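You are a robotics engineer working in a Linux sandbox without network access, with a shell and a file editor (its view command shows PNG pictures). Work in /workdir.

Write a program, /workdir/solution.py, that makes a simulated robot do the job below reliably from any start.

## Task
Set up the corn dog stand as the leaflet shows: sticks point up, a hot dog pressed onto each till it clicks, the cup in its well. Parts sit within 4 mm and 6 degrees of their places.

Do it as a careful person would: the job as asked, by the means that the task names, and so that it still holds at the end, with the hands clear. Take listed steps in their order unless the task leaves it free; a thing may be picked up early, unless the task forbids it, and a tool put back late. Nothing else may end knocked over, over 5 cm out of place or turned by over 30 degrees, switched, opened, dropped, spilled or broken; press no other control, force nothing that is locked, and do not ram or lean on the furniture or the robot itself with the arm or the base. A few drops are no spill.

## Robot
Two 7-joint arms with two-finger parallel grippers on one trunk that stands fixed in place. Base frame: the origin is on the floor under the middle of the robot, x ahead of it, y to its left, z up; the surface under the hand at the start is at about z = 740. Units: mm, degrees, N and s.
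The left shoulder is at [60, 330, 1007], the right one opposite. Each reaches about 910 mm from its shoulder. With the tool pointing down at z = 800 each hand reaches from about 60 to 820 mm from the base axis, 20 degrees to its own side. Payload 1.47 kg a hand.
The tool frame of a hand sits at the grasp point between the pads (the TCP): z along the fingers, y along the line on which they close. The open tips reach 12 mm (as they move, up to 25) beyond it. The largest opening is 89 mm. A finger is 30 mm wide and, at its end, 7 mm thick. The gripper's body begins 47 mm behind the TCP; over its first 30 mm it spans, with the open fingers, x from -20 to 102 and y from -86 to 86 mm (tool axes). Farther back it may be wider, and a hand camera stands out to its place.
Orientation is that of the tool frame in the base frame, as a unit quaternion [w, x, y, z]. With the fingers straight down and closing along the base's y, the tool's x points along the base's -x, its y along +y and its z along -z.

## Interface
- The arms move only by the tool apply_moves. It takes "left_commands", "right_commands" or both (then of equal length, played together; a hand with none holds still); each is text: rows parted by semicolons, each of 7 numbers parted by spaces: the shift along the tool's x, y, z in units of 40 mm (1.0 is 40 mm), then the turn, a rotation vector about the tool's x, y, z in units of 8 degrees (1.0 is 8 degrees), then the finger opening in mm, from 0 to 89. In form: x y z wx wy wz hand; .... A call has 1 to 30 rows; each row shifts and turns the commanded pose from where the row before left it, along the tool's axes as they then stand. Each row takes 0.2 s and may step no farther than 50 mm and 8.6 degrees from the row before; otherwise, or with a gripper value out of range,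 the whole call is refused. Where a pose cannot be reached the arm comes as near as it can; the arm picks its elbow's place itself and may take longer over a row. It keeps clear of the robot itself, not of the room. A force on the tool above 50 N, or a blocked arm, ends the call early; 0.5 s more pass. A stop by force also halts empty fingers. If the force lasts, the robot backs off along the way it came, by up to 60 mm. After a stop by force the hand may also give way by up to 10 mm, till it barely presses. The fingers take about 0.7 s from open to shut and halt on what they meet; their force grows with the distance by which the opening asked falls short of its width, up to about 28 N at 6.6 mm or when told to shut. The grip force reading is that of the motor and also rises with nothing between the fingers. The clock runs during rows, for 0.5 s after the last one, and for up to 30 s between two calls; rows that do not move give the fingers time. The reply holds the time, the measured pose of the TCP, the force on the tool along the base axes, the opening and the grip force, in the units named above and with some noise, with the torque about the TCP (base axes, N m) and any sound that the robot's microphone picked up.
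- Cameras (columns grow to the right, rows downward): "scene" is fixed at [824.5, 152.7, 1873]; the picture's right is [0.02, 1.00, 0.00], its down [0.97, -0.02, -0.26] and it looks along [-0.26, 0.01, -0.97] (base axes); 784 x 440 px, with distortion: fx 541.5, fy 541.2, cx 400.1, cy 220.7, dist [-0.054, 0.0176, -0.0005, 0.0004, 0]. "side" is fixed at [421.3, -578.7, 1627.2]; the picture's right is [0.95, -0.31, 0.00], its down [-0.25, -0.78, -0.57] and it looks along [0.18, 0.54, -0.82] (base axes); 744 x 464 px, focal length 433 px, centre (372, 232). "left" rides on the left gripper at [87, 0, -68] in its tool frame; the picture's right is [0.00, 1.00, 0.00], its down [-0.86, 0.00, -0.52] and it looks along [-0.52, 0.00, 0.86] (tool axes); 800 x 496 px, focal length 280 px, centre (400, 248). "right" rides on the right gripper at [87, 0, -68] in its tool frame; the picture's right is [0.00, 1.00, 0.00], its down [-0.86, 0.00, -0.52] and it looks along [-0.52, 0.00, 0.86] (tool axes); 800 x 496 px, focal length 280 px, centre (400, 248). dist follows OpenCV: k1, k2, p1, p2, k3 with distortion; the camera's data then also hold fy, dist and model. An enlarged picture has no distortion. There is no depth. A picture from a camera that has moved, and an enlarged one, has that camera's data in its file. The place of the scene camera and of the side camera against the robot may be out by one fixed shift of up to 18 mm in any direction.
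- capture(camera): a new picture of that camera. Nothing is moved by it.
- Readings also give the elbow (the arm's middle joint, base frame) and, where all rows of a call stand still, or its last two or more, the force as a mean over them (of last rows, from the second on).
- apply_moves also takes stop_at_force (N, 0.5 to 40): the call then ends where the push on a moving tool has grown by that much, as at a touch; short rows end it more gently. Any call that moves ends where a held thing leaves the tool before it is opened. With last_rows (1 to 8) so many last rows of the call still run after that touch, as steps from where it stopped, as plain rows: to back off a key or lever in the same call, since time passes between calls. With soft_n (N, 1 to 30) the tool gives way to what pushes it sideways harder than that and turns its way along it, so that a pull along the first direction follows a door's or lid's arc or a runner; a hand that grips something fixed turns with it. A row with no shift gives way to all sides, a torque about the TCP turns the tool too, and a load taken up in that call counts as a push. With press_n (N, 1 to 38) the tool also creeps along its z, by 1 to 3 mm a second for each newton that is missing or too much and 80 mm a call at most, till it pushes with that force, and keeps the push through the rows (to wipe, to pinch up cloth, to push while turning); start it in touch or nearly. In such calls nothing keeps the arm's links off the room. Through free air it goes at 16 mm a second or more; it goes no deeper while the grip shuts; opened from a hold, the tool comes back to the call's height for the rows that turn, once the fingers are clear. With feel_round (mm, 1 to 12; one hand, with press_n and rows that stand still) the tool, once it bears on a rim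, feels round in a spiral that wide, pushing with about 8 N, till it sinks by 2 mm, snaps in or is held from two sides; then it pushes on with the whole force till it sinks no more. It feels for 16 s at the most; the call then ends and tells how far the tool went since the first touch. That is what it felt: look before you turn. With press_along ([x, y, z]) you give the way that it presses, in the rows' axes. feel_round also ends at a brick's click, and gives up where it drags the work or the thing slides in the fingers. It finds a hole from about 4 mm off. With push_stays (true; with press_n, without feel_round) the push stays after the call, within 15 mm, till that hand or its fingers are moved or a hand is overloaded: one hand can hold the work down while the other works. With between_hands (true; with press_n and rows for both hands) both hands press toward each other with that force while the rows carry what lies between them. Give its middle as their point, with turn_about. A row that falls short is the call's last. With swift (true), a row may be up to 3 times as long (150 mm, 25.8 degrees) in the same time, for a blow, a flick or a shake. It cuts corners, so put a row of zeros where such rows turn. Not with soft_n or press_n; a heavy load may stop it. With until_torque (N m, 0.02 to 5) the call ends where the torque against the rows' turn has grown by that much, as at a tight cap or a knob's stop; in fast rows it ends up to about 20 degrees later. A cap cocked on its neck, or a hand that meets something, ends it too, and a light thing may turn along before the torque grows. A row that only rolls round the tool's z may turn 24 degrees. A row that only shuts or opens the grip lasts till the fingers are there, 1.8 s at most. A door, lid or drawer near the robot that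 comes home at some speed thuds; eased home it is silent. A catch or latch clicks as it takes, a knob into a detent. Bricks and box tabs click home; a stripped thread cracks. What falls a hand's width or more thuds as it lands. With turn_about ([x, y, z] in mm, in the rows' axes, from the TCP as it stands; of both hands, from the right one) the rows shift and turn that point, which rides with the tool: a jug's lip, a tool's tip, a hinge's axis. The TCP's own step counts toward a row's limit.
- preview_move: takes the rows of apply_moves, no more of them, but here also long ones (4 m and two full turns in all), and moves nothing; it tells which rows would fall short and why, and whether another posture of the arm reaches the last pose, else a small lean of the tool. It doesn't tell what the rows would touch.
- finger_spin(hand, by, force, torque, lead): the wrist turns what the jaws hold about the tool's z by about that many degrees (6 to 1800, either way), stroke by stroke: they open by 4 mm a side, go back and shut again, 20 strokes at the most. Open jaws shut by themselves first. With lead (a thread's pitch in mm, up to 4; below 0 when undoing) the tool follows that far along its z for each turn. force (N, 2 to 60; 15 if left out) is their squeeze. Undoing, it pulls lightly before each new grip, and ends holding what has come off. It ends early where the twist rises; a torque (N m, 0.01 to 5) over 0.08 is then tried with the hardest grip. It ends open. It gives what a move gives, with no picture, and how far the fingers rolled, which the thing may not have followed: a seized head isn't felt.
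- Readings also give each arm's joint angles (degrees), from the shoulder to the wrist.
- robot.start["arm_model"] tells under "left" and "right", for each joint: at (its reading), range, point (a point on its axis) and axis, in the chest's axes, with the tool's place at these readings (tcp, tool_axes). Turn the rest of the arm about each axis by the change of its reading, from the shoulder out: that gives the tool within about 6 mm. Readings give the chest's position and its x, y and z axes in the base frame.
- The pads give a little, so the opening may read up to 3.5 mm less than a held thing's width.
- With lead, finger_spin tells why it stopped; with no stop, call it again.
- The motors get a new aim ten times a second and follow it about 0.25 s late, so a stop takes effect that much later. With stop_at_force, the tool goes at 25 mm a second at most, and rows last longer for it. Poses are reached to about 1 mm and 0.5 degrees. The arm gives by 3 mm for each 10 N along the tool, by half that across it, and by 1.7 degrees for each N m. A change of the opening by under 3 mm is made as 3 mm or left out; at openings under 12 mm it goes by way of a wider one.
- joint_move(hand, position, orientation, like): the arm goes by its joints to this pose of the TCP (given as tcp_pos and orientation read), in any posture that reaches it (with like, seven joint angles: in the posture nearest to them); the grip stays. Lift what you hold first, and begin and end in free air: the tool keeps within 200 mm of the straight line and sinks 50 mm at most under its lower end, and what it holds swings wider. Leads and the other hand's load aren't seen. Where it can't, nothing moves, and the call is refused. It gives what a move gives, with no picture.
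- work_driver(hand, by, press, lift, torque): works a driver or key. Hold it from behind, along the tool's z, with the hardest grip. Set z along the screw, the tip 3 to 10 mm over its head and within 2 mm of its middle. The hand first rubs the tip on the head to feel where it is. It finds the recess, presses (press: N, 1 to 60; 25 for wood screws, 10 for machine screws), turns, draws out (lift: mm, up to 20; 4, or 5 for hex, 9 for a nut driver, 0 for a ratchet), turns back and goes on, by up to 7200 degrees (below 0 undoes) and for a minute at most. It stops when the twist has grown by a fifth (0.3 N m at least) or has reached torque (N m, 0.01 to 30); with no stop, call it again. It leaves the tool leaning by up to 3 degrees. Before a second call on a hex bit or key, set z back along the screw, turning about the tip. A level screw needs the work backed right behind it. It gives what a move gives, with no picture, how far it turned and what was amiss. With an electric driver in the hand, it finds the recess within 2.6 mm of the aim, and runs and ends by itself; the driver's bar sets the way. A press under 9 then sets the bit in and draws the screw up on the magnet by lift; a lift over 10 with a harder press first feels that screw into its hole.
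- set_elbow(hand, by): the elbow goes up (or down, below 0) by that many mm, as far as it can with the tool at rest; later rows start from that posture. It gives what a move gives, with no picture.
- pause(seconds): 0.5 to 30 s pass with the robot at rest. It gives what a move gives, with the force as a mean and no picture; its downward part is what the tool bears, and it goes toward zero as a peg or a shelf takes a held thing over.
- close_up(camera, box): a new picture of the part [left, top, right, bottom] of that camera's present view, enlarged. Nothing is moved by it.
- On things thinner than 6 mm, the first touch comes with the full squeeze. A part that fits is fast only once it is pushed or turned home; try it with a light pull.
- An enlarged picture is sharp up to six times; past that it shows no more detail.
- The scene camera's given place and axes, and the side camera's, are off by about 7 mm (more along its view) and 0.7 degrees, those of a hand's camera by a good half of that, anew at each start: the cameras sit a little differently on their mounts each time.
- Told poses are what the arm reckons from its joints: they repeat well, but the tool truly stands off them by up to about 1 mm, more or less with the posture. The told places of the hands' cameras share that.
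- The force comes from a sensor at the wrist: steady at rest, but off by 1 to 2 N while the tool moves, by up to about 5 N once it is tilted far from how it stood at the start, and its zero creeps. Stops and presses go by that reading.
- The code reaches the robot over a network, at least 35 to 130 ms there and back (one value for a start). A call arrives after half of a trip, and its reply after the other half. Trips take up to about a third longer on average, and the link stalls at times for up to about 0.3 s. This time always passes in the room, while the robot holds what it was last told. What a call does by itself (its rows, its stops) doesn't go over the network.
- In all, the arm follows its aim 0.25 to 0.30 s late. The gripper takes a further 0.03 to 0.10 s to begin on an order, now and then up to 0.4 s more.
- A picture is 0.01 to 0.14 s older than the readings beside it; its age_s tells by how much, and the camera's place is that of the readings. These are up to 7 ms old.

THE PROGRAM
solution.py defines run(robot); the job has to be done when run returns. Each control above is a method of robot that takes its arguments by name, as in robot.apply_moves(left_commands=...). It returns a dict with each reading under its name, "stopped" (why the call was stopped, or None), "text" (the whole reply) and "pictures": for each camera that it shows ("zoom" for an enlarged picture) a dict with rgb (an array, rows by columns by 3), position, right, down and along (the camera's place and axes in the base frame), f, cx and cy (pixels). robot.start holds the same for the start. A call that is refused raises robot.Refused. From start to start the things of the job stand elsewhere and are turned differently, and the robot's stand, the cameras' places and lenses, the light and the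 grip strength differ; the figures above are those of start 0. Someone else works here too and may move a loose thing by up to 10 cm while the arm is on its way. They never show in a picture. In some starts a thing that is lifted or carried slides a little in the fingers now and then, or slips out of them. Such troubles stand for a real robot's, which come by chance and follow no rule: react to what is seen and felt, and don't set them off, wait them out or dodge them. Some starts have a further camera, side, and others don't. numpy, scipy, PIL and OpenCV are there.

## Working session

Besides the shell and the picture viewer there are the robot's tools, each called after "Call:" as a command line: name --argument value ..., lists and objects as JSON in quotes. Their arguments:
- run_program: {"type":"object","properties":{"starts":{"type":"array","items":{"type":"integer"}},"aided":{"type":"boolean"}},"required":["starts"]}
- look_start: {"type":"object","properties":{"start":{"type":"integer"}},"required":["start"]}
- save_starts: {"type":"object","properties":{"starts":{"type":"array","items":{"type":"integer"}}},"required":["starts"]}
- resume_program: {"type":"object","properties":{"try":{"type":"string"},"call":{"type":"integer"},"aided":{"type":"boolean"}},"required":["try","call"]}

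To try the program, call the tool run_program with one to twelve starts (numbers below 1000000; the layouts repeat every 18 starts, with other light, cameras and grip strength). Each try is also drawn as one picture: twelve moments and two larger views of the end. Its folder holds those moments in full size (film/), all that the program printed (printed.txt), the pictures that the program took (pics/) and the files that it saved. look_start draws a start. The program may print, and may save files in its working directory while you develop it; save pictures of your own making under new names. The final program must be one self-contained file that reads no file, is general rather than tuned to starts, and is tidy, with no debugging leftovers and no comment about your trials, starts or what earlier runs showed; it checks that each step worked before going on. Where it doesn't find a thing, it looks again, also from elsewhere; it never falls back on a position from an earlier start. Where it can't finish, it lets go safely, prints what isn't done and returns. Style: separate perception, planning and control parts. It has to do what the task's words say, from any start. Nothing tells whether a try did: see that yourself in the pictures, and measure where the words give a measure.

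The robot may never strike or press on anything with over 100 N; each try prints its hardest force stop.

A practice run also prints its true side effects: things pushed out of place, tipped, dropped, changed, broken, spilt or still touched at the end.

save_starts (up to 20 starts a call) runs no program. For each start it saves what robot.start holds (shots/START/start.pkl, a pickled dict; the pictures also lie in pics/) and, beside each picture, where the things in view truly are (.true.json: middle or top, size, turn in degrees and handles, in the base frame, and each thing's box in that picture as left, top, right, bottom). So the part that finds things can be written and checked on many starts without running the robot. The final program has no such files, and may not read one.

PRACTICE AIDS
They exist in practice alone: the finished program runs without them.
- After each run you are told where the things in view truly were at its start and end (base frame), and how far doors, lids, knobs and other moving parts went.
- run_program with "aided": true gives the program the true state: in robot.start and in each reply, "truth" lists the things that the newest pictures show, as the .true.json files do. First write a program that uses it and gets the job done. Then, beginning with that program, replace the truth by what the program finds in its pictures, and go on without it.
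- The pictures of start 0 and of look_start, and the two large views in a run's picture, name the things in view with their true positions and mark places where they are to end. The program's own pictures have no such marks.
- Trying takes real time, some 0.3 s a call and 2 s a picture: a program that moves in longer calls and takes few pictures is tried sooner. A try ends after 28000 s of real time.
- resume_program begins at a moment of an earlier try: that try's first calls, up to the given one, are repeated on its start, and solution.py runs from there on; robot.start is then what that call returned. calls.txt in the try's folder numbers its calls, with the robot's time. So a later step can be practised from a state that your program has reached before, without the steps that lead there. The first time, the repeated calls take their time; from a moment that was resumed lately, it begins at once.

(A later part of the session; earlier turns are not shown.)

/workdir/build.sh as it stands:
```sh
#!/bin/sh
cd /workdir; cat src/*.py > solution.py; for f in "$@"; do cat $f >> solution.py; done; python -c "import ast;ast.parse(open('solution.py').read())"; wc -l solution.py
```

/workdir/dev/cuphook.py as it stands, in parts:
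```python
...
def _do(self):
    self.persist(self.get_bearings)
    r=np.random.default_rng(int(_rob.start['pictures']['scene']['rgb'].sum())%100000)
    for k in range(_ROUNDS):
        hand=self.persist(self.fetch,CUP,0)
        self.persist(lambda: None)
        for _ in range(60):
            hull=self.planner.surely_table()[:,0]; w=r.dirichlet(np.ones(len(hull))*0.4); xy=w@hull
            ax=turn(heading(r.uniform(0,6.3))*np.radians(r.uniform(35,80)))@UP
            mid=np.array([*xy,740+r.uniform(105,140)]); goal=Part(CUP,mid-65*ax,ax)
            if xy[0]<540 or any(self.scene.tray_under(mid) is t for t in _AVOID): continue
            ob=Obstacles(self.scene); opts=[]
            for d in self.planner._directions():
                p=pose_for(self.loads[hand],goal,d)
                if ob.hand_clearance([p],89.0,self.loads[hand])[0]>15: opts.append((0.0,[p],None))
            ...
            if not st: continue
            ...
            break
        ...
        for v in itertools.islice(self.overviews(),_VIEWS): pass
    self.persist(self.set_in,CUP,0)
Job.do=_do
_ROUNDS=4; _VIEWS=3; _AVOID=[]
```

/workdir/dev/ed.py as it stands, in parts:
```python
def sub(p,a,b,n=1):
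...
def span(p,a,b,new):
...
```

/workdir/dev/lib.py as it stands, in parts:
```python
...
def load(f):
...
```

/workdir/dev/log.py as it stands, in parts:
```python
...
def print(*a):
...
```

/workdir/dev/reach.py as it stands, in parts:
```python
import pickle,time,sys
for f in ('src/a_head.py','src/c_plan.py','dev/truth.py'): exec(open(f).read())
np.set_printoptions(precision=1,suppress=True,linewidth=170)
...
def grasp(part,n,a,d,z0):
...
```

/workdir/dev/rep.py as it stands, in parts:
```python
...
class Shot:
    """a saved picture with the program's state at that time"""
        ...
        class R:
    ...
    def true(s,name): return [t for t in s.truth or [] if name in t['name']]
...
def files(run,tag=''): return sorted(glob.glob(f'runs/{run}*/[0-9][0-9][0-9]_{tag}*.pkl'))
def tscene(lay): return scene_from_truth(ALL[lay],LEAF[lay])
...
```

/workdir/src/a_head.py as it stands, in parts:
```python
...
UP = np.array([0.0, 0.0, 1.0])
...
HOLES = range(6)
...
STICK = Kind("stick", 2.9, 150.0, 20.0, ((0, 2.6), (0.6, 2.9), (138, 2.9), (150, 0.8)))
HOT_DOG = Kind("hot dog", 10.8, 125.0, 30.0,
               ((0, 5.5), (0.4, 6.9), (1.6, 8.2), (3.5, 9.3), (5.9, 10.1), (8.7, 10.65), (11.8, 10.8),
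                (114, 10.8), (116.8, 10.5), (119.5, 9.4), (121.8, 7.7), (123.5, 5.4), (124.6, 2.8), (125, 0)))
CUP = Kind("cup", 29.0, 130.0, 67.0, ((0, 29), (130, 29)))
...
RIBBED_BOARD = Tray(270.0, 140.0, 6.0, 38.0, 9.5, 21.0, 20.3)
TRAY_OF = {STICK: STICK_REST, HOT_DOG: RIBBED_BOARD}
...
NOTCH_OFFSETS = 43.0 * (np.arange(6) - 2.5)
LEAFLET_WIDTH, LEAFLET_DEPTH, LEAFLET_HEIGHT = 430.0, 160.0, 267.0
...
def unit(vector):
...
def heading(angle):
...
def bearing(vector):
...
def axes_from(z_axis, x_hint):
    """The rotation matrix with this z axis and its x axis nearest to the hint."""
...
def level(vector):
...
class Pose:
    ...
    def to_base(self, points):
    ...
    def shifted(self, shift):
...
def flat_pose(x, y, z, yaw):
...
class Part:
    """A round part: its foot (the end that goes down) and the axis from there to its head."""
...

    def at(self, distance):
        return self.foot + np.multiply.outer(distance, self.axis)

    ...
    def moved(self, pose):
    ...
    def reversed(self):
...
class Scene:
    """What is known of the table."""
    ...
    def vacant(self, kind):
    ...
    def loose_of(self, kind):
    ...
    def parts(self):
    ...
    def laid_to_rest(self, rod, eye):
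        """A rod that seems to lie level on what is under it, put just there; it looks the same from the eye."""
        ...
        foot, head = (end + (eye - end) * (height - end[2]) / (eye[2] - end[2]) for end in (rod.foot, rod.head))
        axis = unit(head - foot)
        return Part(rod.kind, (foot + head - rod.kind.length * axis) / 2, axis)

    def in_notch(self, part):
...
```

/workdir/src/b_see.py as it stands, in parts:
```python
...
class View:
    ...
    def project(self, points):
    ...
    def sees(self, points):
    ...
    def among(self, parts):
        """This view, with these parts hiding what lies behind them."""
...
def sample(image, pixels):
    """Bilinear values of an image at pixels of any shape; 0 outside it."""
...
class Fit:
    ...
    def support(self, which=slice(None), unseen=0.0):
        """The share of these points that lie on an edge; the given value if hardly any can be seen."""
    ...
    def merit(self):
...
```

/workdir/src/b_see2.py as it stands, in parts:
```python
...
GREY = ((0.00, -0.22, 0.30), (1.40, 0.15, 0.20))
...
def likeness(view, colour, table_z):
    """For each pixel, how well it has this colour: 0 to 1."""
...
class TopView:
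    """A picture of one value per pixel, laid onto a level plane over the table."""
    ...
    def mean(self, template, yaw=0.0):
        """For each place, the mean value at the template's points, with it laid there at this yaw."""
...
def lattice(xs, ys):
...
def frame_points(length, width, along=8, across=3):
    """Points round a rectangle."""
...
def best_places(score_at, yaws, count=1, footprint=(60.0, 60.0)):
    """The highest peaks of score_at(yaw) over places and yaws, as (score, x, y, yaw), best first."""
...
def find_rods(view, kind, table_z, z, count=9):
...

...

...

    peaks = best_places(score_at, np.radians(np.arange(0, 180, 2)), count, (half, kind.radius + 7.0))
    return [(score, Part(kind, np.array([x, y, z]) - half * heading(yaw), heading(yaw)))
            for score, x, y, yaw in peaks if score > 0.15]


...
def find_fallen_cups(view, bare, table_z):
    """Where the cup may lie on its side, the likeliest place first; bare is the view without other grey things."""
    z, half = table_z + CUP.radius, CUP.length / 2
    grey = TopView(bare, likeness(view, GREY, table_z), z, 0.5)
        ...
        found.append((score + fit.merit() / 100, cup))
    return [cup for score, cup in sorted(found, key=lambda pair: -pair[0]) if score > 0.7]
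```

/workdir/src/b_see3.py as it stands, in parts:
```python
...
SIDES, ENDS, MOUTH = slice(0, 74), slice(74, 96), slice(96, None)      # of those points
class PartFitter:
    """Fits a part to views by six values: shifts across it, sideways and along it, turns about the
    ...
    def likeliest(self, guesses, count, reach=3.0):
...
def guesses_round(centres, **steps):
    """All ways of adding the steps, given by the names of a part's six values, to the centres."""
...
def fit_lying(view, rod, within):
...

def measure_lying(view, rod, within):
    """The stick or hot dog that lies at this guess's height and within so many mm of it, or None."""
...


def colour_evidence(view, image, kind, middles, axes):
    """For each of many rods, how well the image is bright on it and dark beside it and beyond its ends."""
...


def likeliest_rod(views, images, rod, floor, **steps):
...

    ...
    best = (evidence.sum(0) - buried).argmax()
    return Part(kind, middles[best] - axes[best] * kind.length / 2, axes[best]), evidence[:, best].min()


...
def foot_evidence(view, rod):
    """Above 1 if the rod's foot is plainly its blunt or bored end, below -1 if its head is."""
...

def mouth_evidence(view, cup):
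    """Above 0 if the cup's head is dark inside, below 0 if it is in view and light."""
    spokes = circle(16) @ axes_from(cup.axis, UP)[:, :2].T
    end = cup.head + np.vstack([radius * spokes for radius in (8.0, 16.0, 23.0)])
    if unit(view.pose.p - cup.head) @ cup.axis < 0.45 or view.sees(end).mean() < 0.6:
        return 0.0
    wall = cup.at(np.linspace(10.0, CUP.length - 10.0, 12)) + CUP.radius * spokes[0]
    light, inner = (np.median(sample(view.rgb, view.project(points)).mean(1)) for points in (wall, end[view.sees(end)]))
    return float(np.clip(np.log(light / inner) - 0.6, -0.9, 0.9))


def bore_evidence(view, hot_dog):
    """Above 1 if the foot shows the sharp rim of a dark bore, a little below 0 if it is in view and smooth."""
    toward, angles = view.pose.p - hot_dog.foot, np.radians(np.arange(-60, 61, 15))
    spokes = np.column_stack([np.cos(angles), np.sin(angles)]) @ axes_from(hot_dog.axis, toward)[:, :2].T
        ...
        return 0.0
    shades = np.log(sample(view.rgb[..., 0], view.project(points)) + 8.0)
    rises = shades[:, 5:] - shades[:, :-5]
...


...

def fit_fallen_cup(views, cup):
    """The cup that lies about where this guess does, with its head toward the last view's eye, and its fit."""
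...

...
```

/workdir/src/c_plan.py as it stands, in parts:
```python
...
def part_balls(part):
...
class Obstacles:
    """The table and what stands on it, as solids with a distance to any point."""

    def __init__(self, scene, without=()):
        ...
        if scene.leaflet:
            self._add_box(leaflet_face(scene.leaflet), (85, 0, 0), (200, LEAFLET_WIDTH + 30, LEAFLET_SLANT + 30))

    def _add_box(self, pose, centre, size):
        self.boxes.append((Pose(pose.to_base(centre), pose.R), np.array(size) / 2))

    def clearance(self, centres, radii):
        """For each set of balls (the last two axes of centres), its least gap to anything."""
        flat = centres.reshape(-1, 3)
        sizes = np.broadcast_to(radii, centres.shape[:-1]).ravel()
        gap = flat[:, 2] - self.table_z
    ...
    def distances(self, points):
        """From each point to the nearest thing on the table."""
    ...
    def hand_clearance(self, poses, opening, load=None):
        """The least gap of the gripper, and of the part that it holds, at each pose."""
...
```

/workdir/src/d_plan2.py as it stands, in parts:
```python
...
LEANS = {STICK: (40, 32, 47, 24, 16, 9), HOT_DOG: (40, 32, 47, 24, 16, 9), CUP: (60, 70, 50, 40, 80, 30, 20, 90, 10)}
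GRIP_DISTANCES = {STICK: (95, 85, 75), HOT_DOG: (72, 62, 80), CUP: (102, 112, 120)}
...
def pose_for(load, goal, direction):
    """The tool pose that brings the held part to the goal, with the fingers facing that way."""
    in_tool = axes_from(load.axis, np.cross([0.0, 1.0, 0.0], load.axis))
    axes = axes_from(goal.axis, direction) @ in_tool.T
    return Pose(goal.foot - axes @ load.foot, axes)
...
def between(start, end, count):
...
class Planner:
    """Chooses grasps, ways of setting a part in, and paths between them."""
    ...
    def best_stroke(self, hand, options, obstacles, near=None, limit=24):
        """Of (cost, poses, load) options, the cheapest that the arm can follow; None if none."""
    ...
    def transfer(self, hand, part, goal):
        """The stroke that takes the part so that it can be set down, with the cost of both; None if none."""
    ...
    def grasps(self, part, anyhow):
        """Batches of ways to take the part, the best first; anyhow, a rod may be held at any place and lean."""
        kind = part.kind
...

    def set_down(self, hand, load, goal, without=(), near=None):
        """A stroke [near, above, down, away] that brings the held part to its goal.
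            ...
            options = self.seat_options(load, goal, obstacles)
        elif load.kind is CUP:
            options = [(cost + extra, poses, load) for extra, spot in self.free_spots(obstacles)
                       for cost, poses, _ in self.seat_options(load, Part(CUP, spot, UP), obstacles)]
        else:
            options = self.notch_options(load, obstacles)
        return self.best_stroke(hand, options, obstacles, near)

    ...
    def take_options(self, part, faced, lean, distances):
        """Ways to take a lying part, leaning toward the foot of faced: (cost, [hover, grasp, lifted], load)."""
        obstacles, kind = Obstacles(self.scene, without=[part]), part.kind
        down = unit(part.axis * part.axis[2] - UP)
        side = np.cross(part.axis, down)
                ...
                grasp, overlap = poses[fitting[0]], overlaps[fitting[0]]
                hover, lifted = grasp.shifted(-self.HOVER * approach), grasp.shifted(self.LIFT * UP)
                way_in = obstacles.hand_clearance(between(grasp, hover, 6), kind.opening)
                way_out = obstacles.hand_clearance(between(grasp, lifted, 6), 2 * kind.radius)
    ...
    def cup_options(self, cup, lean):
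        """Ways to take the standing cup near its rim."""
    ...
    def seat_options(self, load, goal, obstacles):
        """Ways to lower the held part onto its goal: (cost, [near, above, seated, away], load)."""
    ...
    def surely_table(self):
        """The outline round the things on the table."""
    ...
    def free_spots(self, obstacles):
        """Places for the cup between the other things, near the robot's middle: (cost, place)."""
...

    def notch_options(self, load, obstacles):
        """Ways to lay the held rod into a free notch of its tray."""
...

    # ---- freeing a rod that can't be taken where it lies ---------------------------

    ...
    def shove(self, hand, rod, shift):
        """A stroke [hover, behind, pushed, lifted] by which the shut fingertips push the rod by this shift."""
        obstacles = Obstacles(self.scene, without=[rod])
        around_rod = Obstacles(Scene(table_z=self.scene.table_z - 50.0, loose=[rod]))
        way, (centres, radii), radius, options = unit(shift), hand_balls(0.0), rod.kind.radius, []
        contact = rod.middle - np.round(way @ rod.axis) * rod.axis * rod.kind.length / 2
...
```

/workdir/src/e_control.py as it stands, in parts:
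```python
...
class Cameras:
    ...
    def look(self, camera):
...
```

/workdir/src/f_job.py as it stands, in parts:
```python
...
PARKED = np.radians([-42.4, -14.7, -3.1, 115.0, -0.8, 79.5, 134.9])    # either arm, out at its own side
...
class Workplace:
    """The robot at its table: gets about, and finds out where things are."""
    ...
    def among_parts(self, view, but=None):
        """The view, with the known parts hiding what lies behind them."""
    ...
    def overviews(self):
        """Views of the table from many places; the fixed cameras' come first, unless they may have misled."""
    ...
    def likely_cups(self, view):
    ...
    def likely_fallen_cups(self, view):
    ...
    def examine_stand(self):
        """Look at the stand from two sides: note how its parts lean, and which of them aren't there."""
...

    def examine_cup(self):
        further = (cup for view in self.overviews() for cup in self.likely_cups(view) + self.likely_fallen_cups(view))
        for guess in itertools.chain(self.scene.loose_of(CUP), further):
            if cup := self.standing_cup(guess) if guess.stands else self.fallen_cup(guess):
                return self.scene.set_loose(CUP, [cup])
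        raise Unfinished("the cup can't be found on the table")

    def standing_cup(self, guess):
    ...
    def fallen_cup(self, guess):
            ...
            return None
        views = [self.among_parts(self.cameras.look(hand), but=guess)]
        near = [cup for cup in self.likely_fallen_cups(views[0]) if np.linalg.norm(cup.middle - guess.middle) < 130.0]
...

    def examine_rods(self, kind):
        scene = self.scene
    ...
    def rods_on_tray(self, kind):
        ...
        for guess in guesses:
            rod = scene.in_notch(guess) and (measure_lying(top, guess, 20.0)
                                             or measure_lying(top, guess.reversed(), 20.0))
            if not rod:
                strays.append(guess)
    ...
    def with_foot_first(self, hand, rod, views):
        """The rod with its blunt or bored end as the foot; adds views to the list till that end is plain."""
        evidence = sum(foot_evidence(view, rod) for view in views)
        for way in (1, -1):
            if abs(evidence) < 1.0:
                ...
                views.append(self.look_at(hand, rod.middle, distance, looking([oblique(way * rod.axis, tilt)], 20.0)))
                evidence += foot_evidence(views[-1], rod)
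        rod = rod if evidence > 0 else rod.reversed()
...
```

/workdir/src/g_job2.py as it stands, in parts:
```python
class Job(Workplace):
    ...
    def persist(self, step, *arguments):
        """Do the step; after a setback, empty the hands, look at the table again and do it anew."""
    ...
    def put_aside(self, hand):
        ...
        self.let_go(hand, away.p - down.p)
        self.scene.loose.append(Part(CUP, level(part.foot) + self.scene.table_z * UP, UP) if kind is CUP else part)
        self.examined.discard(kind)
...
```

```bash
cd /workdir && cat > /tmp/e.py <<'E'
exec(open('dev/ed.py').read())
span('b_see3.py','def mouth_evidence','def bore_evidence','''def mouth_evidence(view, cup):
    """Above 0 if the cup's head is much darker than the wall beside it, below 0 if it is in view and isn't."""
    spokes = spokes_toward(view.pose.p, cup.head, cup.axis)
    wall, inside = cup.at(CUP.length - 6.0) + CUP.radius * spokes, cup.head + 20.0 * spokes
    seen = view.sees(wall) & view.sees(inside)
    if unit(view.pose.p - cup.head) @ cup.axis < 0.2 or seen.sum() < 4:
        return 0.0
    light, dark = (np.log(sample(view.rgb, view.project(points[seen])).mean(1) + 8.0) for points in (wall, inside))
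    return float(np.clip(np.median(light - dark) - 0.7, -0.9, 0.9))


''')
span('b_see3.py','''    toward, angles = view.pose.p - hot_dog.foot''','''    shades = np.log''','''    spokes = spokes_toward(view.pose.p, hot_dog.foot, hot_dog.axis)
    points = hot_dog.foot + spokes[:, None] * np.arange(0.0, 12.1, 0.5)[:, None]
    if unit(view.pose.p - hot_dog.foot) @ hot_dog.axis > -0.45 or not view.sees(points.reshape(-1, 3)).all():
        return 0.0
''')
sub('b_see3.py','def mouth_evidence','''def spokes_toward(eye, hub, axis):
    """Directions across the axis, on the side of the eye."""
    angles = np.radians(np.arange(-60, 61, 15))
    return np.column_stack([np.cos(angles), np.sin(angles)]) @ axes_from(axis, eye - hub)[:, :2].T


def mouth_evidence''')
s=open('src/b_see3.py').read(); s=s[:s.index('def fit_fallen_cup')]+'''def fit_fallen_cup(view, grey, cup):
    """The cup that lies about where this guess does, either way round, and its fit; grey tells where it can be."""
    fitter = PartFitter([view], cup if (view.pose.p - cup.middle) @ cup.axis > 0 else cup.reversed(), across=UP)
    starts = fitter.likeliest(guesses_round([np.zeros(6)], sideways=np.arange(-12.0, 12.1, 3.0),
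                                            swing=np.radians(np.arange(-15, 16, 3))), 8)
    starts = [fitter.fit([4.0, 10.0, 0.01, 0.2, 0.02, 0.001], (4, 2), [start])[1].values for start in starts]
    starts = [fitter.likeliest(guesses_round([start], along=np.arange(-36.0, 36.1, 3.0)), 1)[0] for start in starts]
    cup, fit = fitter.fit([8.0, 10.0, 30.0, 0.2, 0.06, 0.001], (3, 2, 2), starts)
    body = lattice(np.linspace(10.0, CUP.length - 10.0, 12), (-12.0, 0.0, 12.0))
    body = cup.at(body[:, 0]) + body[:, 1:] * unit(np.cross(cup.axis, view.pose.p - cup.middle))
    fit.matched &= np.median(sample(grey * view.open, view.project(body))) > 0.3
    return cup, fit


def measure_fallen_cup(view, cup, table_z):
    """The cup that lies on the table or on something where the view shows this guess, or None."""
    sight, grey = view.pose.p - cup.middle, likeness(view, GREY, table_z)
    rises = table_z + CUP.radius + np.array([0.0, 12.0, 24.0, 36.0]) - cup.middle[2]
    found, fit = max((fit_fallen_cup(view, grey, replace(cup, foot=cup.foot + sight * rise / sight[2]))
                      for rise in rises), key=lambda pair: pair[1].merit())
    return found if fit.support(SIDES) > 0.65 and fit.support(ENDS) > 0.45 else None
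'''
open('src/b_see3.py','w').write(s)
span('b_see2.py','''    z, half = table_z + CUP.radius''','''    return [cup for score, cup in sorted(found, key=lambda pair: -pair[0]) if score > 0.7]''','''    z, half, grey = table_z + CUP.radius, CUP.length / 2, likeness(view, GREY, table_z)
    top = TopView(bare, grey, z, 0.5)
    inside = lattice(np.linspace(8.0 - half, half - 8.0, 9), (-18.0, 0.0, 18.0))
    outside = frame_points(CUP.length + 36.0, 2 * CUP.radius + 30.0)
    found = []
    for score, x, y, yaw in best_places(lambda yaw: top.mean(inside, yaw) - top.mean(outside, yaw),
                                        np.radians(np.arange(0, 180, 5)), 6, (half, CUP.radius)):
        cup, fit = fit_fallen_cup(view, grey, Part(CUP, np.array([x, y, z]) - half * heading(yaw), heading(yaw)))
        found.append((score + fit.merit() / 100, cup))
''')
span('f_job.py','''        views = [self.among_parts(self.cameras.look(hand), but=guess)]''','''    def examine_rods''','''        scene, view = self.scene, self.among_parts(self.cameras.look(hand), but=guess)
        near = [cup for cup in self.likely_fallen_cups(view) if np.linalg.norm(cup.middle - guess.middle) < 130.0]
        cup = next(filter(None, (measure_fallen_cup(view, cup, scene.table_z) for cup in near + [guess])), None)
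        return cup and self.with_foot_first(hand, scene.laid_to_rest(cup, view.pose.p), [view])

''')
# planning
sub('d_plan2.py','''    in_tool = axes_from(load.axis, np.cross([0.0, 1.0, 0.0], load.axis))
''','''    way = np.cross([0.0, 1.0, 0.0], load.axis)
    in_tool = axes_from(load.axis, way * np.sign(way[2] - way[0]))
''')
span('d_plan2.py','''        """Batches of ways to take the part''','''    def set_down''','''        """Batches of ways to take the part, the best first; anyhow, it may be held at any place and lean."""
        kind = part.kind
        if part.stands:
            return (self.cup_options(part, lean) for lean in np.radians(LEANS[CUP]))
        usual = np.array(GRIP_DISTANCES[kind])
        anywhere = kind.length * (0.5 + np.array([0.0, 0.13, -0.13, 0.26, -0.26, 0.39, -0.39]))
        ways = [(part, lean, usual) for lean in LEANS[kind] if kind is CUP or not anyhow]
        if kind is CUP:
            ways.append((part.reversed(), 0, kind.length - usual))
        if anyhow:
            ways += [(faced, lean, anywhere) for lean in (30, 0, 55) for faced in (part, part.reversed())]
        return (self.take_options(part, faced, np.radians(lean), distances) for faced, lean, distances in ways)

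''')
span('d_plan2.py','''        elif load.kind is CUP:
            options = [''','''        return self.best_stroke(hand, options, obstacles, near)''','''        elif load.kind is CUP:
            options = self.spot_options(load, obstacles)
        else:
            options = self.notch_options(load, obstacles)
''')
sub('d_plan2.py','''        obstacles, kind = Obstacles(self.scene, without=[part]), part.kind
        down =''','''        obstacles, itself, kind = Obstacles(self.scene, without=[part]), Obstacles.of_part(part), part.kind
        down =''')
sub('d_plan2.py','''                hover, lifted = grasp.shifted(-self.HOVER * approach), grasp.shifted(self.LIFT * UP)
''','''                if itself.hand_clearance([grasp], kind.opening)[0] < 2.0:
                    continue
                hover, lifted = grasp.shifted(-self.HOVER * approach), grasp.shifted(self.LIFT * UP)
''')
sub('d_plan2.py','''        obstacles = Obstacles(self.scene, without=[rod])
        around_rod = Obstacles(Scene(table_z=self.scene.table_z - 50.0, loose=[rod]))
''','''        obstacles, around_rod = Obstacles(self.scene, without=[rod]), Obstacles.of_part(rod)
''')
span('d_plan2.py','''    def notch_options''','''    # ---- freeing''','''    def spot_options(self, load, obstacles):
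        """Ways to stand the held cup on a free spot, or else to lay it there with its mouth toward the robot."""
        options = []
        for extra, spot in self.free_spots(obstacles):
            found = self.seat_options(load, Part(CUP, spot, UP), obstacles)
            for axis in map(heading, np.radians([120, 150, 180, 210, 240])):
                goal = Part(CUP, spot + CUP.radius * UP - axis * CUP.length / 2, axis)
                if obstacles.distances(part_balls(goal)[0]).min() > CUP.radius + 15.0:
                    found += self.lay_options(load, goal, obstacles, 6.0 + 2.0 * axis[0])
            options += [(cost + extra, poses, load) for cost, poses, _ in found]
        return options

    def notch_options(self, load, obstacles):
        """Ways to lay the held rod into a free notch of its tray."""
        kind, tray = load.kind, TRAY_OF[load.kind]
        pose, options = self.scene.trays[tray], []
        for offset, way in itertools.product(NOTCH_OFFSETS, (1, -1)):
            middle, axis = pose.to_base([offset, 0.0, tray.part_height]), way * pose.R[:, 1]
            goal = Part(kind, middle - axis * kind.length / 2, axis)
            if all(np.linalg.norm(other.at(np.linspace(0, other.kind.length, 16))[:, None] - part_balls(goal)[0],
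                                  axis=2).min() > 25.0 for other in obstacles.parts):
                options += self.lay_options(load, goal, obstacles)
        return options

    def lay_options(self, load, goal, obstacles, cost=0.0):
        """The way, if there is one, to let go of the held part at this goal or just over it."""
        for drop in (0.0, 3.0, 6.0, 10.0, 15.0):
            down = pose_for(load, goal, -UP).shifted(drop * UP)
            above = down.shifted(self.LIFT * UP)
            if obstacles.hand_clearance(between(down, above, 6), load.kind.opening).min() > 0.5:
                return [(cost + drop / 4, [above, above, down, above], load)]
        return []

''')
sub('c_plan.py','''LEAFLET_SLANT + 30))

''','''LEAFLET_SLANT + 30))
            back = scene.leaflet.to_base([[LEAFLET_DEPTH, way * LEAFLET_WIDTH / 2, 0.0] for way in (1, -1)])
            self._add_box(flat_pose(back[:, 0].max(), 0.0, scene.table_z, 0.0), (500, 0, 0), (1000, 3000, 3000))

    @staticmethod
    def of_part(part):
        return Obstacles(Scene(table_z=part.middle[2] - 150.0, loose=[part]))

''')
sub('c_plan.py','"""The table and what stands on it, as','"""The table, what stands on it and the wall behind the leaflet, as')
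sub('g_job2.py','''        self.scene.loose.append(Part(CUP, level(part.foot) + self.scene.table_z * UP, UP) if kind is CUP else part)''','''        self.scene.loose.append(Part(CUP, level(part.foot) + self.scene.table_z * UP, UP) if part.stands else part)''')
E
python /tmp/e.py; cat > /tmp/a.py <<'E'
exec(open('dev/rep.py').read())
for f in files('026','fallen_cup'):
    s=Shot('026',f); v=s.view; t=s.true('cup'); t0=time.time()
    tgt=v.pose.p+260*(v.pose.R[:,2]-0.15*v.pose.R[:,1])
    near=[c for c in Workplace.likely_fallen_cups(s,v) if np.linalg.norm(c.middle-tgt)<130]
    res=[measure_fallen_cup(v,c,740) for c in near]
    print(f.split('start')[1][:5],t[0]['centre'] if t else None,t[0]['tilt'] if t else '',[(r.middle,int(np.degrees(np.arcsin(r.axis[2])))) if r else None for r in res],'%.1fs'%(time.time()-t0))
for f in files('026','fixed_v')+files('026','hand_v'):
    s=Shot('026',f); v=s.view; t=s.true('cup')
    if not t or t[0]['tilt']<60: continue
    cs=Workplace.likely_fallen_cups(s,v); print(f.split('start')[1][:5],s.camera,[int(np.linalg.norm(c.middle-t[0]['centre'])) for c in cs],end='; ')
E
OMP_NUM_THREADS=1 python /tmp/a.py
```

```text
1/027 [634.0, -92.0, 769.0] 90 [(array([634.8, -91.1, 769.4]), 0)] 5.1s
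1/037 [673.0, -146.0, 780.0] 79 [(array([ 673.5, -146.8,  779.7]), 11)] 5.0s
1/047 [725.0, -259.0, 793.0] 90 [] 3.2s
1/051 [725.0, -259.0, 793.0] 90 [] 3.1s
1/053 [725.0, -259.0, 793.0] 90 [] 3.1s
1/057 [725.0, -259.0, 793.0] 90 [] 3.1s
1/061 [725.0, -259.0, 793.0] 90 [] 3.0s
1/063 [725.0, -259.0, 793.0] 90 [] 3.1s
2/027 [557.0, 46.0, 769.0] 90 [(array([557.5,  45.8, 769.4]), 0)] 5.1s
2/037 [576.0, -164.0, 769.0] 90 [(array([ 576.7, -164.4,  768.7]), 1), (array([ 576.7, -164.4,  768.6]), 1)] 7.0s
2/041 [550.0, -165.0, 769.0] 90 [(array([ 551. , -164.7,  769.5]), 0), (array([ 551. , -164.6,  769.9]), 0), (array([ 549.6, -164.5,  771.6]), 0)] 8.6s
2/045 [672.0, -164.0, 769.0] 90 [(array([ 673.9, -163.5,  767.8]), 0)] 4.7s
3/026 [582.0, -163.0, 769.0] 90 [(array([ 582.7, -161.9,  768.1]), 0)] 4.7s
3/036 [968.0, 215.0, 769.0] 90 [] 3.0s
3/037 [968.0, 215.0, 769.0] 90 [(array([968.5, 216.2, 767.3]), -1)] 5.1s
4/026 [558.0, 107.0, 804.0] 90 [(array([558.2, 105.7, 802. ]), 0), (array([558.2, 105.7, 801.8]), 0)] 7.2s
1/022 scene [5]; 1/023 scene [5]; 1/024 side [6]; 1/026 scene [5]; 1/032 scene [7]; 1/033 scene [8]; 1/034 side [8]; 1/036 scene [7]; 1/042 scene []; 1/043 scene []; 1/044 side []; 1/046 scene []; 1/052 scene []; 1/062 scene []; 2/022 scene [5]; 2/023 scene [4]; 2/024 side [25, 406]; 2/026 scene [3]; 2/032 scene [7]; 2/033 scene [7]; 2/034 side [319]; 2/036 scene [5]; 3/021 scene [6]; 3/022 scene [6]; 3/023 side [7, 380]; 3/025 scene [6]; 3/031 scene [7]; 3/032 scene [7]; 3/033 side [43, 129]; 3/035 scene [7]; 4/021 scene [33, 328]; 4/022 scene [34]; 4/023 side [28]; 4/025 scene [33]; 1/025 left [3]; 1/035 left [5]; 1/045 left [52]; 2/025 left [2]; 2/035 left []; 3/024 left []; 3/034 left []; 4/024 left [27]; 
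```

```bash
cd /workdir && cat > /tmp/e.py <<'E'
exec(open('dev/ed.py').read())
sub('a_head.py','''    def at(self, distance):''','''    @staticmethod
    def about(kind, middle, axis):
        return Part(kind, middle - axis * kind.length / 2, axis)

    def at(self, distance):''')
sub('a_head.py','''        axis = unit(head - foot)
        return Part(rod.kind, (foot + head - rod.kind.length * axis) / 2, axis)''','''        return Part.about(rod.kind, (foot + head) / 2, unit(head - foot))''')
sub('b_see2.py','Part(kind, np.array([x, y, z]) - half * heading(yaw), heading(yaw))','Part.about(kind, np.array([x, y, z]), heading(yaw))')
sub('b_see2.py','Part(CUP, np.array([x, y, z]) - half * heading(yaw), heading(yaw))','Part.about(CUP, np.array([x, y, z]), heading(yaw))')
sub('b_see3.py','Part(kind, middles[best] - axes[best] * kind.length / 2, axes[best])','Part.about(kind, middles[best], axes[best])')
sub('d_plan2.py','Part(CUP, spot + CUP.radius * UP - axis * CUP.length / 2, axis)','Part.about(CUP, spot + CUP.radius * UP, axis)')
sub('d_plan2.py','''            middle, axis = pose.to_base([offset, 0.0, tray.part_height]), way * pose.R[:, 1]
            goal = Part(kind, middle - axis * kind.length / 2, axis)
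''','''            goal = Part.about(kind, pose.to_base([offset, 0.0, tray.part_height]), way * pose.R[:, 1])
''')
span('f_job.py','    def examine_cup(self):','''            if cup := self.standing_cup''','''    def examine_cup(self):
        board = self.scene.trays[RIBBED_BOARD]      # a cup that lies on it doesn't stand out by its colour
        on_board = [Part.about(CUP, board.to_base([offset, 0.0, 35.0]), board.R[:, way])
                    for way, offsets in enumerate(((0.0, -65.0, 65.0), NOTCH_OFFSETS)) for offset in offsets]
        further = (cup for view in self.overviews() for cup in self.likely_cups(view) + self.likely_fallen_cups(view))
        for guess in itertools.chain(self.scene.loose_of(CUP), further, on_board):
''')
# the two small fixes
sub('f_job.py','''        evidence = sum(foot_evidence(view, rod) for view in views)
''','''        others = [part for part in self.scene.parts() if part.stands]
        evidence = sum(foot_evidence(view.among(others), rod) for view in views)
''')
sub('f_job.py','evidence += foot_evidence(views[-1], rod)','evidence += foot_evidence(views[-1].among(others), rod)')
sub('f_job.py','''            rod = scene.in_notch(guess) and (measure_lying(top, guess, 20.0)
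                                             or measure_lying(top, guess.reversed(), 20.0))
''','''            rod = scene.in_notch(guess) and measure_lying(top, guess, 20.0, either_way=True)
''')
span('b_see3.py','def measure_lying','def colour_evidence','''def measure_lying(view, rod, within, either_way=False):
    """The part that lies at this guess's height and within so many mm of it, or None."""
    found, fit = max((fit_lying(view, guess, within) for guess in [rod] + [rod.reversed()] * either_way),
                     key=lambda pair: pair[1].merit())
    return found if fit.support(SIDES) > 0.7 and fit.support(ENDS) > 0.45 else None


''')
E
python /tmp/e.py; cat > /tmp/a.py <<'E'
exec(open('dev/rep.py').read())
s0=Shot('025_start114',69); M=s0.arms.models
def test(sc,cup):
    sc.loose=[cup]; pl=Planner(sc,M,lambda h:PARKED); out=''
    for tgt in (sc.goal(CUP,0),None):
        for h in ('right','left'):
            st=pl.transfer(h,cup,tgt)
            if st:
                d='' if tgt else ('U' if st.load.moved(pl.set_down(h,st.load,None,[cup],st.posture).poses[2]).stands else 'L')
                return ('direct' if tgt else 'aside')+d+('R' if st.load.axis[0]>0.3 else ''),st
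    return 'none',None
sc=s0.scene
print(test(sc,Part.about(CUP,np.array([829.,134,769]),heading(np.radians(116))))[0])
rng=np.random.default_rng(int(sys.argv[1])); import collections; C=collections.Counter(); t0=time.time()
while time.time()-t0<400 and sum(C.values())<60:
    lay=rng.integers(18); sc=tscene(lay); sc.loose=[]
    for k in (STICK,HOT_DOG):
        for n in HOLES: sc.stand[k,n]=sc.goal(k,n)
    ob=Obstacles(sc); hull=Planner(sc,M,None).surely_table()[:,0]
    xy=rng.dirichlet(np.ones(len(hull))*0.5)@hull; ax=heading(rng.uniform(0,6.28)); cup=Part.about(CUP,np.array([*xy,769.]),ax)
    gap=lambda c: ob.distances(c.at(np.linspace(12,118,12))).min()-29
    if gap(cup)<0: continue
    side=np.cross(UP,ax)
    for _ in range(int(rng.uniform(0,150))):
        n=replace(cup,foot=cup.foot+2*side)
        if gap(n)<0: break
        cup=n
    if not 400<cup.middle[0]<900 or abs(cup.middle[1])>520: continue
    t1=time.time(); r,st=test(sc,cup); C[r]+=1
    if r=='none' or time.time()-t1>20: print(lay,cup.middle,np.round(np.degrees(bearing(ax))),'gap %.0f'%gap(cup),r,'%.0fs'%(time.time()-t1))
print(C,time.time()-t0)
E
(OMP_NUM_THREADS=1 python /tmp/a.py 1 > /tmp/o1 &  OMP_NUM_THREADS=1 python /tmp/a.py 2 > /tmp/o2; wait); cat /tmp/o1 /tmp/o2
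```

```text
direct
15 [839.7  62.5 769. ] -35.0 gap 0 none 7s
Counter({'direct': 40, 'directR': 15, 'asideL': 2, 'asideLR': 1, 'asideUR': 1, 'none': 1}) 169.6931507587433
direct
15 [669.3 -78.1 769. ] 67.0 gap 1 none 5s
14 [827.9   3.  769. ] -55.0 gap 1 none 7s
15 [804.2 -58.  769. ] 17.0 gap 27 none 7s
Counter({'direct': 42, 'directR': 11, 'none': 3, 'asideU': 1, 'asideUR': 1, 'asideL': 1, 'asideLR': 1}) 177.87779998779297
```

```bash
cd /workdir && python - <<'E'
s=open('dev/cuphook.py').read()
s=s.replace("""    r=np.random""","""    while _FULL and (self.scene.vacant(HOT_DOG) or len(self.pressed)<6): self.persist(self.do_next)
    r=np.random""",1).replace("    self.persist(self.set_in,CUP,0)\n","    self.persist(self.set_in,CUP,0)\n    if _FULL: self.examine_stand()\n").replace("_ROUNDS=4; _VIEWS=3; _AVOID=[]","_ROUNDS=5; _VIEWS=0; _AVOID=[]; _FULL=True").replace("uniform(35,80)","uniform(20,50)").replace("r.uniform(105,140)","r.uniform(95,125)")
open('dev/cuphook.py','w').write(s)
E
./build.sh dev/log.py dev/cuphook.py
```

```text
2728 solution.py
```

Call:
run_program --starts '[5,6,7,8,10,12]' --aided true

```text
start 5: the program ran to its end; ended at 766 s after 431 calls; force stops 0; side effects: none; picture: runs/027_start5/film.png
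truly, at the start (base frame, mm): skewer block middle [547.0, 85.0, 758.0], turned 173.0 degrees; pointed stick middle [456.0, 338.0, 761.0], turned -171.0 degrees; pointed stick middle [498.0, 345.0, 761.0], turned -171.0 degrees; pointed stick middle [541.0, 352.0, 761.0], turned -171.0 degrees; pointed stick middle [583.0, 358.0, 761.0], turned -171.0 degrees; pointed stick middle [626.0, 365.0, 761.0], turned -171.0 degrees; pointed stick middle [668.0, 372.0, 761.0], turned -171.0 degrees; dipping cup middle [627.0, -75.0, 805.0], turned 99.0 degrees; hot dog middle [418.0, -212.0, 760.0], turned 160.0 degrees; hot dog middle [458.0, -229.0, 760.0], turned 160.0 degrees; hot dog middle [498.0, -245.0, 760.0], turned 160.0 degrees; hot dog middle [538.0, -262.0, 760.0], turned 160.0 degrees; hot dog middle [577.0, -278.0, 760.0], turned 160.0 degrees; hot dog middle [617.0, -295.0, 760.0], turned 160.0 degrees; ribbed board middle [518.0, -254.0, 750.0], turned -113.0 degrees
truly, at the end (base frame, mm): skewer block middle [547.0, 85.0, 758.0], turned 173.0 degrees; pointed stick middle [702.0, 68.0, 821.0], turned -59.0 degrees; pointed stick middle [657.0, 74.0, 821.0], turned -86.0 degrees; pointed stick middle [607.0, 77.0, 821.0], turned -76.0 degrees; pointed stick middle [564.0, 81.0, 821.0], turned -77.0 degrees; pointed stick middle [516.0, 87.0, 821.0], turned -77.0 degrees; pointed stick middle [473.0, 96.0, 821.0], turned -77.0 degrees; dipping cup middle [411.0, 101.0, 817.0], turned 106.0 degrees; hot dog middle [704.0, 71.0, 895.0], turned 42.0 degrees; hot dog middle [658.0, 76.0, 895.0], turned 52.0 degrees; hot dog middle [605.0, 75.0, 895.0], turned 64.0 degrees; hot dog middle [564.0, 78.0, 895.0], turned 72.0 degrees; hot dog middle [514.0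, 86.0, 895.0], turned 71.0 degrees; hot dog middle [473.0, 98.0, 895.0], turned 13.0 degrees; muffin middle [425.0, -780.0, 756.0], turned -40.0 degrees; muffin middle [510.0, -770.0, 756.0], turned 10.0 degrees
481 !! DROP cup [618.5 234.6 844.5]
532 !! DROP cup [ 582.2 -165.5  853.7]
593 !! DROP cup [607.1 219.2 845.2]
646 !! DROP cup [596.8 -34.5 860.5]
682 !! DROP cup [ 588.3 -183.3  852.2]
760 stand [5.5 4.2 5.2 4.9 4.4 3.8] 13
760 The stand is set up.

start 6: the program ran to its end; ended at 726 s after 435 calls; force stops 0; side effects: none; picture: runs/027_start6/film.png
truly, at the start (base frame, mm): skewer block middle [507.0, -48.0, 758.0], turned -83.0 degrees; pointed stick middle [545.0, 266.0, 761.0], turned 171.0 degrees; pointed stick middle [588.0, 259.0, 761.0], turned 171.0 degrees; pointed stick middle [630.0, 252.0, 761.0], turned 171.0 degrees; pointed stick middle [673.0, 245.0, 761.0], turned 171.0 degrees; pointed stick middle [715.0, 239.0, 761.0], turned 171.0 degrees; pointed stick middle [758.0, 232.0, 761.0], turned 171.0 degrees; dipping cup middle [716.0, -59.0, 805.0], turned 109.0 degrees; hot dog middle [449.0, -406.0, 760.0], turned -175.0 degrees; hot dog middle [492.0, -404.0, 760.0], turned -175.0 degrees; hot dog middle [535.0, -403.0, 760.0], turned -175.0 degrees; hot dog middle [578.0, -401.0, 760.0], turned -175.0 degrees; hot dog middle [620.0, -399.0, 760.0], turned -175.0 degrees; hot dog middle [663.0, -397.0, 760.0], turned -175.0 degrees; stick rest middle [652.0, 249.0, 751.0], turned -99.0 degrees; ribbed board middle [556.0, -402.0, 750.0], turned -88.0 degrees
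truly, at the end (base frame, mm): skewer block middle [507.0, -48.0, 758.0], turned -83.0 degrees; pointed stick middle [516.0, -123.0, 821.0], turned -105.0 degrees; pointed stick middle [512.0, -74.0, 821.0], turned -111.0 degrees; pointed stick middle [505.0, -29.0, 821.0], turned -129.0 degrees; pointed stick middle [499.0, 17.0, 821.0], turned -124.0 degrees; pointed stick middle [496.0, 62.0, 821.0], turned -143.0 degrees; pointed stick middle [487.0, 107.0, 821.0], turned -140.0 degrees; dipping cup middle [524.0, -183.0, 817.0], turned 116.0 degrees; hot dog middle [485.0, 109.0, 895.0], turned 13.0 degrees; hot dog middle [497.0, 64.0, 895.0], turned 16.0 degrees; hot dog middle [499.0, 20.0, 895.0], turned 67.0 degrees; hot dog middle [505.0, -26.0, 895.0], turned 67.0 degrees; hot dog middle [513.0, -72.0, 895.0], turned -4.0 degrees; hot dog middle [516.0, -123.0, 895.0], turned 117.0 degrees
483 !! DROP cup [ 636.7 -168.9  857.2]
515 !! DROP cup [717.2   1.1 857. ]
580 !! DROP cup [750.   72.  835.4]
617 !! DROP cup [652.7  77.3 854.6]
652 !! DROP cup [723.2 -43.1 842.7]
723 stand [4.4 4.7 4.5 4.6 4.5 0.9] 13
723 The stand is set up.

start 7: the program ran to its end; ended at 1044 s after 539 calls; force stops 0; side effects: none; picture: runs/027_start7/film.png
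truly, at the start (base frame, mm): skewer block middle [609.0, 57.0, 758.0], turned -4.0 degrees; pointed stick middle [590.0, 352.0, 761.0], turned 165.0 degrees; pointed stick middle [632.0, 341.0, 761.0], turned 165.0 degrees; pointed stick middle [673.0, 330.0, 761.0], turned 165.0 degrees; pointed stick middle [715.0, 319.0, 761.0], turned 165.0 degrees; pointed stick middle [756.0, 308.0, 761.0], turned 165.0 degrees; pointed stick middle [798.0, 297.0, 761.0], turned 165.0 degrees; dipping cup middle [673.0, -94.0, 805.0], turned -27.0 degrees; hot dog middle [549.0, -392.0, 760.0], turned -162.0 degrees; hot dog middle [590.0, -380.0, 760.0], turned -162.0 degrees; hot dog middle [631.0, -368.0, 760.0], turned -162.0 degrees; hot dog middle [673.0, -356.0, 760.0], turned -162.0 degrees; hot dog middle [714.0, -345.0, 760.0], turned -162.0 degrees; hot dog middle [755.0, -333.0, 760.0], turned -162.0 degrees; ribbed board middle [652.0, -362.0, 750.0], turned -74.0 degrees; stick rest middle [694.0, 325.0, 751.0], turned -105.0 degrees
truly, at the end (base frame, mm): skewer block middle [609.0, 57.0, 758.0], turned -4.0 degrees; pointed stick middle [686.0, 52.0, 821.0], turned -86.0 degrees; pointed stick middle [640.0, 56.0, 821.0], turned -71.0 degrees; pointed stick middle [590.0, 59.0, 821.0], turned -77.0 degrees; pointed stick middle [545.0, 60.0, 821.0], turned -72.0 degrees; pointed stick middle [501.0, 62.0, 821.0], turned -77.0 degrees; pointed stick middle [456.0, 67.0, 821.0], turned 46.0 degrees; hot dog middle [689.0, 51.0, 895.0], turned 16.0 degrees; hot dog middle [643.0, 57.0, 895.0], turned -23.0 degrees; hot dog middle [588.0, 59.0, 895.0], turned 17.0 degrees; hot dog middle [542.0, 59.0, 895.0], turned -23.0 degrees; hot dog middle [501.0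, 60.0, 895.0], turned -37.0 degrees; hot dog middle [459.0, 67.0, 895.0], turned -34.0 degrees; muffin middle [475.0, -880.0, 756.0], turned -40.0 degrees
253 Setback: the right hand has nowhere to look from.
592 !! DROP cup [666.9 -82.6 845.7]
635 !! DROP cup [ 671.6 -264.2  861.4]
693 !! DROP cup [ 693.7 -184.4  853.4]
842 Setback: the fingers missed the cup.
884 Setback: the fingers missed the cup.
922 Setback: the fingers missed the cup.
968 Setback: the fingers missed the cup.
1014 Setback: the fingers missed the cup.
1042 Setback: the cup isn't where it was.
1042 Not finished: a step failed again and again. Not set in: 0 stick(s), 0 hot dog(s), 1 cup(s); not pressed home:

start 8: the program ran to its end; ended at 714 s after 391 calls; force stops 0; side effects: none; picture: runs/027_start8/film.png
truly, at the start (base frame, mm): skewer block middle [518.0, 67.0, 758.0], turned -93.0 degrees; pointed stick middle [366.0, 457.0, 761.0], turned 149.0 degrees; pointed stick middle [403.0, 435.0, 761.0], turned 149.0 degrees; pointed stick middle [440.0, 413.0, 761.0], turned 149.0 degrees; pointed stick middle [476.0, 391.0, 761.0], turned 149.0 degrees; pointed stick middle [513.0, 369.0, 761.0], turned 149.0 degrees; pointed stick middle [550.0, 346.0, 761.0], turned 149.0 degrees; dipping cup middle [372.0, -84.0, 805.0], turned -100.0 degrees; hot dog middle [484.0, -295.0, 760.0], turned -159.0 degrees; hot dog middle [525.0, -281.0, 760.0], turned -159.0 degrees; hot dog middle [566.0, -268.0, 760.0], turned -159.0 degrees; hot dog middle [607.0, -254.0, 760.0], turned -159.0 degrees; hot dog middle [648.0, -241.0, 760.0], turned -159.0 degrees; hot dog middle [689.0, -227.0, 760.0], turned -159.0 degrees; stick rest middle [458.0, 402.0, 751.0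], turned -121.0 degrees; ribbed board middle [586.0, -261.0, 750.0], turned -72.0 degrees
truly, at the end (base frame, mm): skewer block middle [518.0, 67.0, 758.0], turned -93.0 degrees; pointed stick middle [514.0, -6.0, 821.0], turned -44.0 degrees; pointed stick middle [515.0, 36.0, 821.0], turned -57.0 degrees; pointed stick middle [520.0, 86.0, 821.0], turned -63.0 degrees; pointed stick middle [522.0, 132.0, 821.0], turned -63.0 degrees; pointed stick middle [525.0, 178.0, 821.0], turned -63.0 degrees; pointed stick middle [524.0, 224.0, 821.0], turned -106.0 degrees; dipping cup middle [697.0, 101.0, 805.0], turned 0.0 degrees; hot dog middle [523.0, 226.0, 895.0], turned 28.0 degrees; hot dog middle [527.0, 179.0, 895.0], turned 18.0 degrees; hot dog middle [524.0, 133.0, 895.0], turned 118.0 degrees; hot dog middle [522.0, 88.0, 895.0], turned 7.0 degrees; hot dog middle [514.0, 34.0, 895.0], turned 6.0 degrees; hot dog middle [514.0, -5.0, 895.0], turned -3.0 degrees; muffin middle [375.0, -780.0, 756.0], turned -40.0 degrees; muffin middle [460.0, -770.0, 756.0], turned 10.0 degrees
475 !! DROP cup [657.8 -74.  846.1]
590 !! DROP cup [595.5   0.4 858.1]
653 !! DROP cup [699.2 130.1 848. ]
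714 Not finished: neither hand can take a cup. Not set in: 0 stick(s), 0 hot dog(s), 1 cup(s); not pressed home: 0

start 10: the program ran to its end; ended at 812 s after 453 calls; force stops 0; side effects: none; picture: runs/027_start10/film.png
truly, at the start (base frame, mm): skewer block middle [495.0, 134.0, 758.0], turned -13.0 degrees; pointed stick middle [417.0, 421.0, 761.0], turned -176.0 degrees; pointed stick middle [460.0, 424.0, 761.0], turned -176.0 degrees; pointed stick middle [502.0, 428.0, 761.0], turned -176.0 degrees; pointed stick middle [545.0, 431.0, 761.0], turned -176.0 degrees; pointed stick middle [588.0, 434.0, 761.0], turned -176.0 degrees; pointed stick middle [631.0, 437.0, 761.0], turned -176.0 degrees; dipping cup middle [701.0, -282.0, 805.0], turned -106.0 degrees; hot dog middle [391.0, -258.0, 760.0], turned -170.0 degrees; hot dog middle [433.0, -252.0, 760.0], turned -170.0 degrees; hot dog middle [476.0, -247.0, 760.0], turned -170.0 degrees; hot dog middle [519.0, -241.0, 760.0], turned -170.0 degrees; hot dog middle [561.0, -236.0, 760.0], turned -170.0 degrees; hot dog middle [604.0, -231.0, 760.0], turned -170.0 degrees; ribbed board middle [497.0, -244.0, 750.0], turned -83.0 degrees; stick rest middle [524.0, 429.0, 751.0], turned -86.0 degrees
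truly, at the end (base frame, mm): skewer block middle [495.0, 134.0, 758.0], turned -13.0 degrees; pointed stick middle [569.0, 119.0, 821.0], turned -95.0 degrees; pointed stick middle [525.0, 128.0, 821.0], turned -78.0 degrees; pointed stick middle [480.0, 139.0, 821.0], turned -72.0 degrees; pointed stick middle [435.0, 147.0, 821.0], turned -93.0 degrees; pointed stick middle [391.0, 159.0, 821.0], turned 66.0 degrees; pointed stick middle [346.0, 170.0, 821.0], turned -115.0 degrees; dipping cup middle [583.0, 18.0, 789.0], turned 2.0 degrees; hot dog middle [570.0, 122.0, 895.0], turned 67.0 degrees; hot dog middle [528.0, 128.0, 895.0], turned 23.0 degrees; hot dog middle [482.0, 141.0, 895.0], turned 67.0 degrees; hot dog middle [438.0, 146.0, 895.0], turned 17.0 degrees; hot dog middle [393.0, 159.0, 895.0], turned 1.0 degrees; hot dog middle [348.0, 170.0, 895.0], turned -10.0 degrees; muffin middle [375.0, -780.0, 756.0], turned -40.0 degrees; muffin middle [460.0, -770.0, 756.0], turned 10.0 degrees
477 !! DROP cup [546.4   8.1 862.1]
513 !! DROP cup [585.7 -27.1 845.5]
564 Setback: the cup isn't where it was.
605 Setback: the cup isn't where it was.
645 Setback: the cup isn't where it was.
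699 Setback: the cup isn't where it was.
766 Setback: the cup isn't where it was.
809 Setback: the cup isn't where it was.
809 Not finished: a step failed again and again. Not set in: 0 stick(s), 0 hot dog(s), 1 cup(s); not pressed home:

start 12: the program ran to its end; ended at 804 s after 454 calls; force stops 0; side effects: none; picture: runs/027_start12/film.png
truly, at the start (base frame, mm): skewer block middle [496.0, 46.0, 758.0], turned 54.0 degrees; pointed stick middle [370.0, 393.0, 761.0], turned 172.0 degrees; pointed stick middle [413.0, 387.0, 761.0], turned 172.0 degrees; pointed stick middle [455.0, 381.0, 761.0], turned 172.0 degrees; pointed stick middle [498.0, 374.0, 761.0], turned 172.0 degrees; pointed stick middle [541.0, 368.0, 761.0], turned 172.0 degrees; pointed stick middle [583.0, 362.0, 761.0], turned 172.0 degrees; dipping cup middle [688.0, 74.0, 805.0], turned 1.0 degrees; hot dog middle [379.0, -222.0, 760.0], turned 156.0 degrees; hot dog middle [417.0, -242.0, 760.0], turned 156.0 degrees; hot dog middle [455.0, -261.0, 760.0], turned 156.0 degrees; hot dog middle [494.0, -280.0, 760.0], turned 156.0 degrees; hot dog middle [532.0, -300.0, 760.0], turned 156.0 degrees; hot dog middle [571.0, -319.0, 760.0], turned 156.0 degrees; ribbed board middle [475.0, -271.0, 750.0], turned -117.0 degrees; stick rest middle [477.0, 378.0, 751.0], turned -98.0 degrees
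truly, at the end (base frame, mm): skewer block middle [496.0, 46.0, 758.0], turned 54.0 degrees; pointed stick middle [404.0, -81.0, 821.0], turned -112.0 degrees; pointed stick middle [431.0, -41.0, 821.0], turned -93.0 degrees; dipping cup middle [575.0, 158.0, 817.0], turned -28.0 degrees; hot dog middle [543.0, 110.0, 895.0], turned 20.0 degrees; hot dog middle [515.0, 73.0, 895.0], turned 73.0 degrees; hot dog middle [485.0, 27.0, 895.0], turned 93.0 degrees; hot dog middle [462.0, -8.0, 895.0], turned 75.0 degrees; hot dog middle [431.0, -39.0, 895.0], turned -16.0 degrees; hot dog middle [404.0, -83.0, 895.0], turned -25.0 degrees; muffin middle [375.0, -830.0, 756.0], turned -40.0 degrees; muffin middle [460.0, -820.0, 756.0], turned 10.0 degrees; stick rest middle [475.0, 379.0, 751.0], turned -98.0 degrees; muffin middle [545.0, -830.0, 756.0], turned 60.0 degrees
192 stand [] 4
485 !! DROP cup [630.8 266.3 855.9]
554 !! DROP cup [672.7 -62.8 840.3]
617 !! DROP cup [ 599.  -261.5  856.8]
676 !! DROP cup [705.3  94.1 854.2]
712 Setback: the cup isn't in the fingers.
740 !! DROP cup [ 592.9 -119.2  836.7]
799 stand [2.6 4.2 3.9 4.9 5.  5. ] 13
799 The stand is set up.
```

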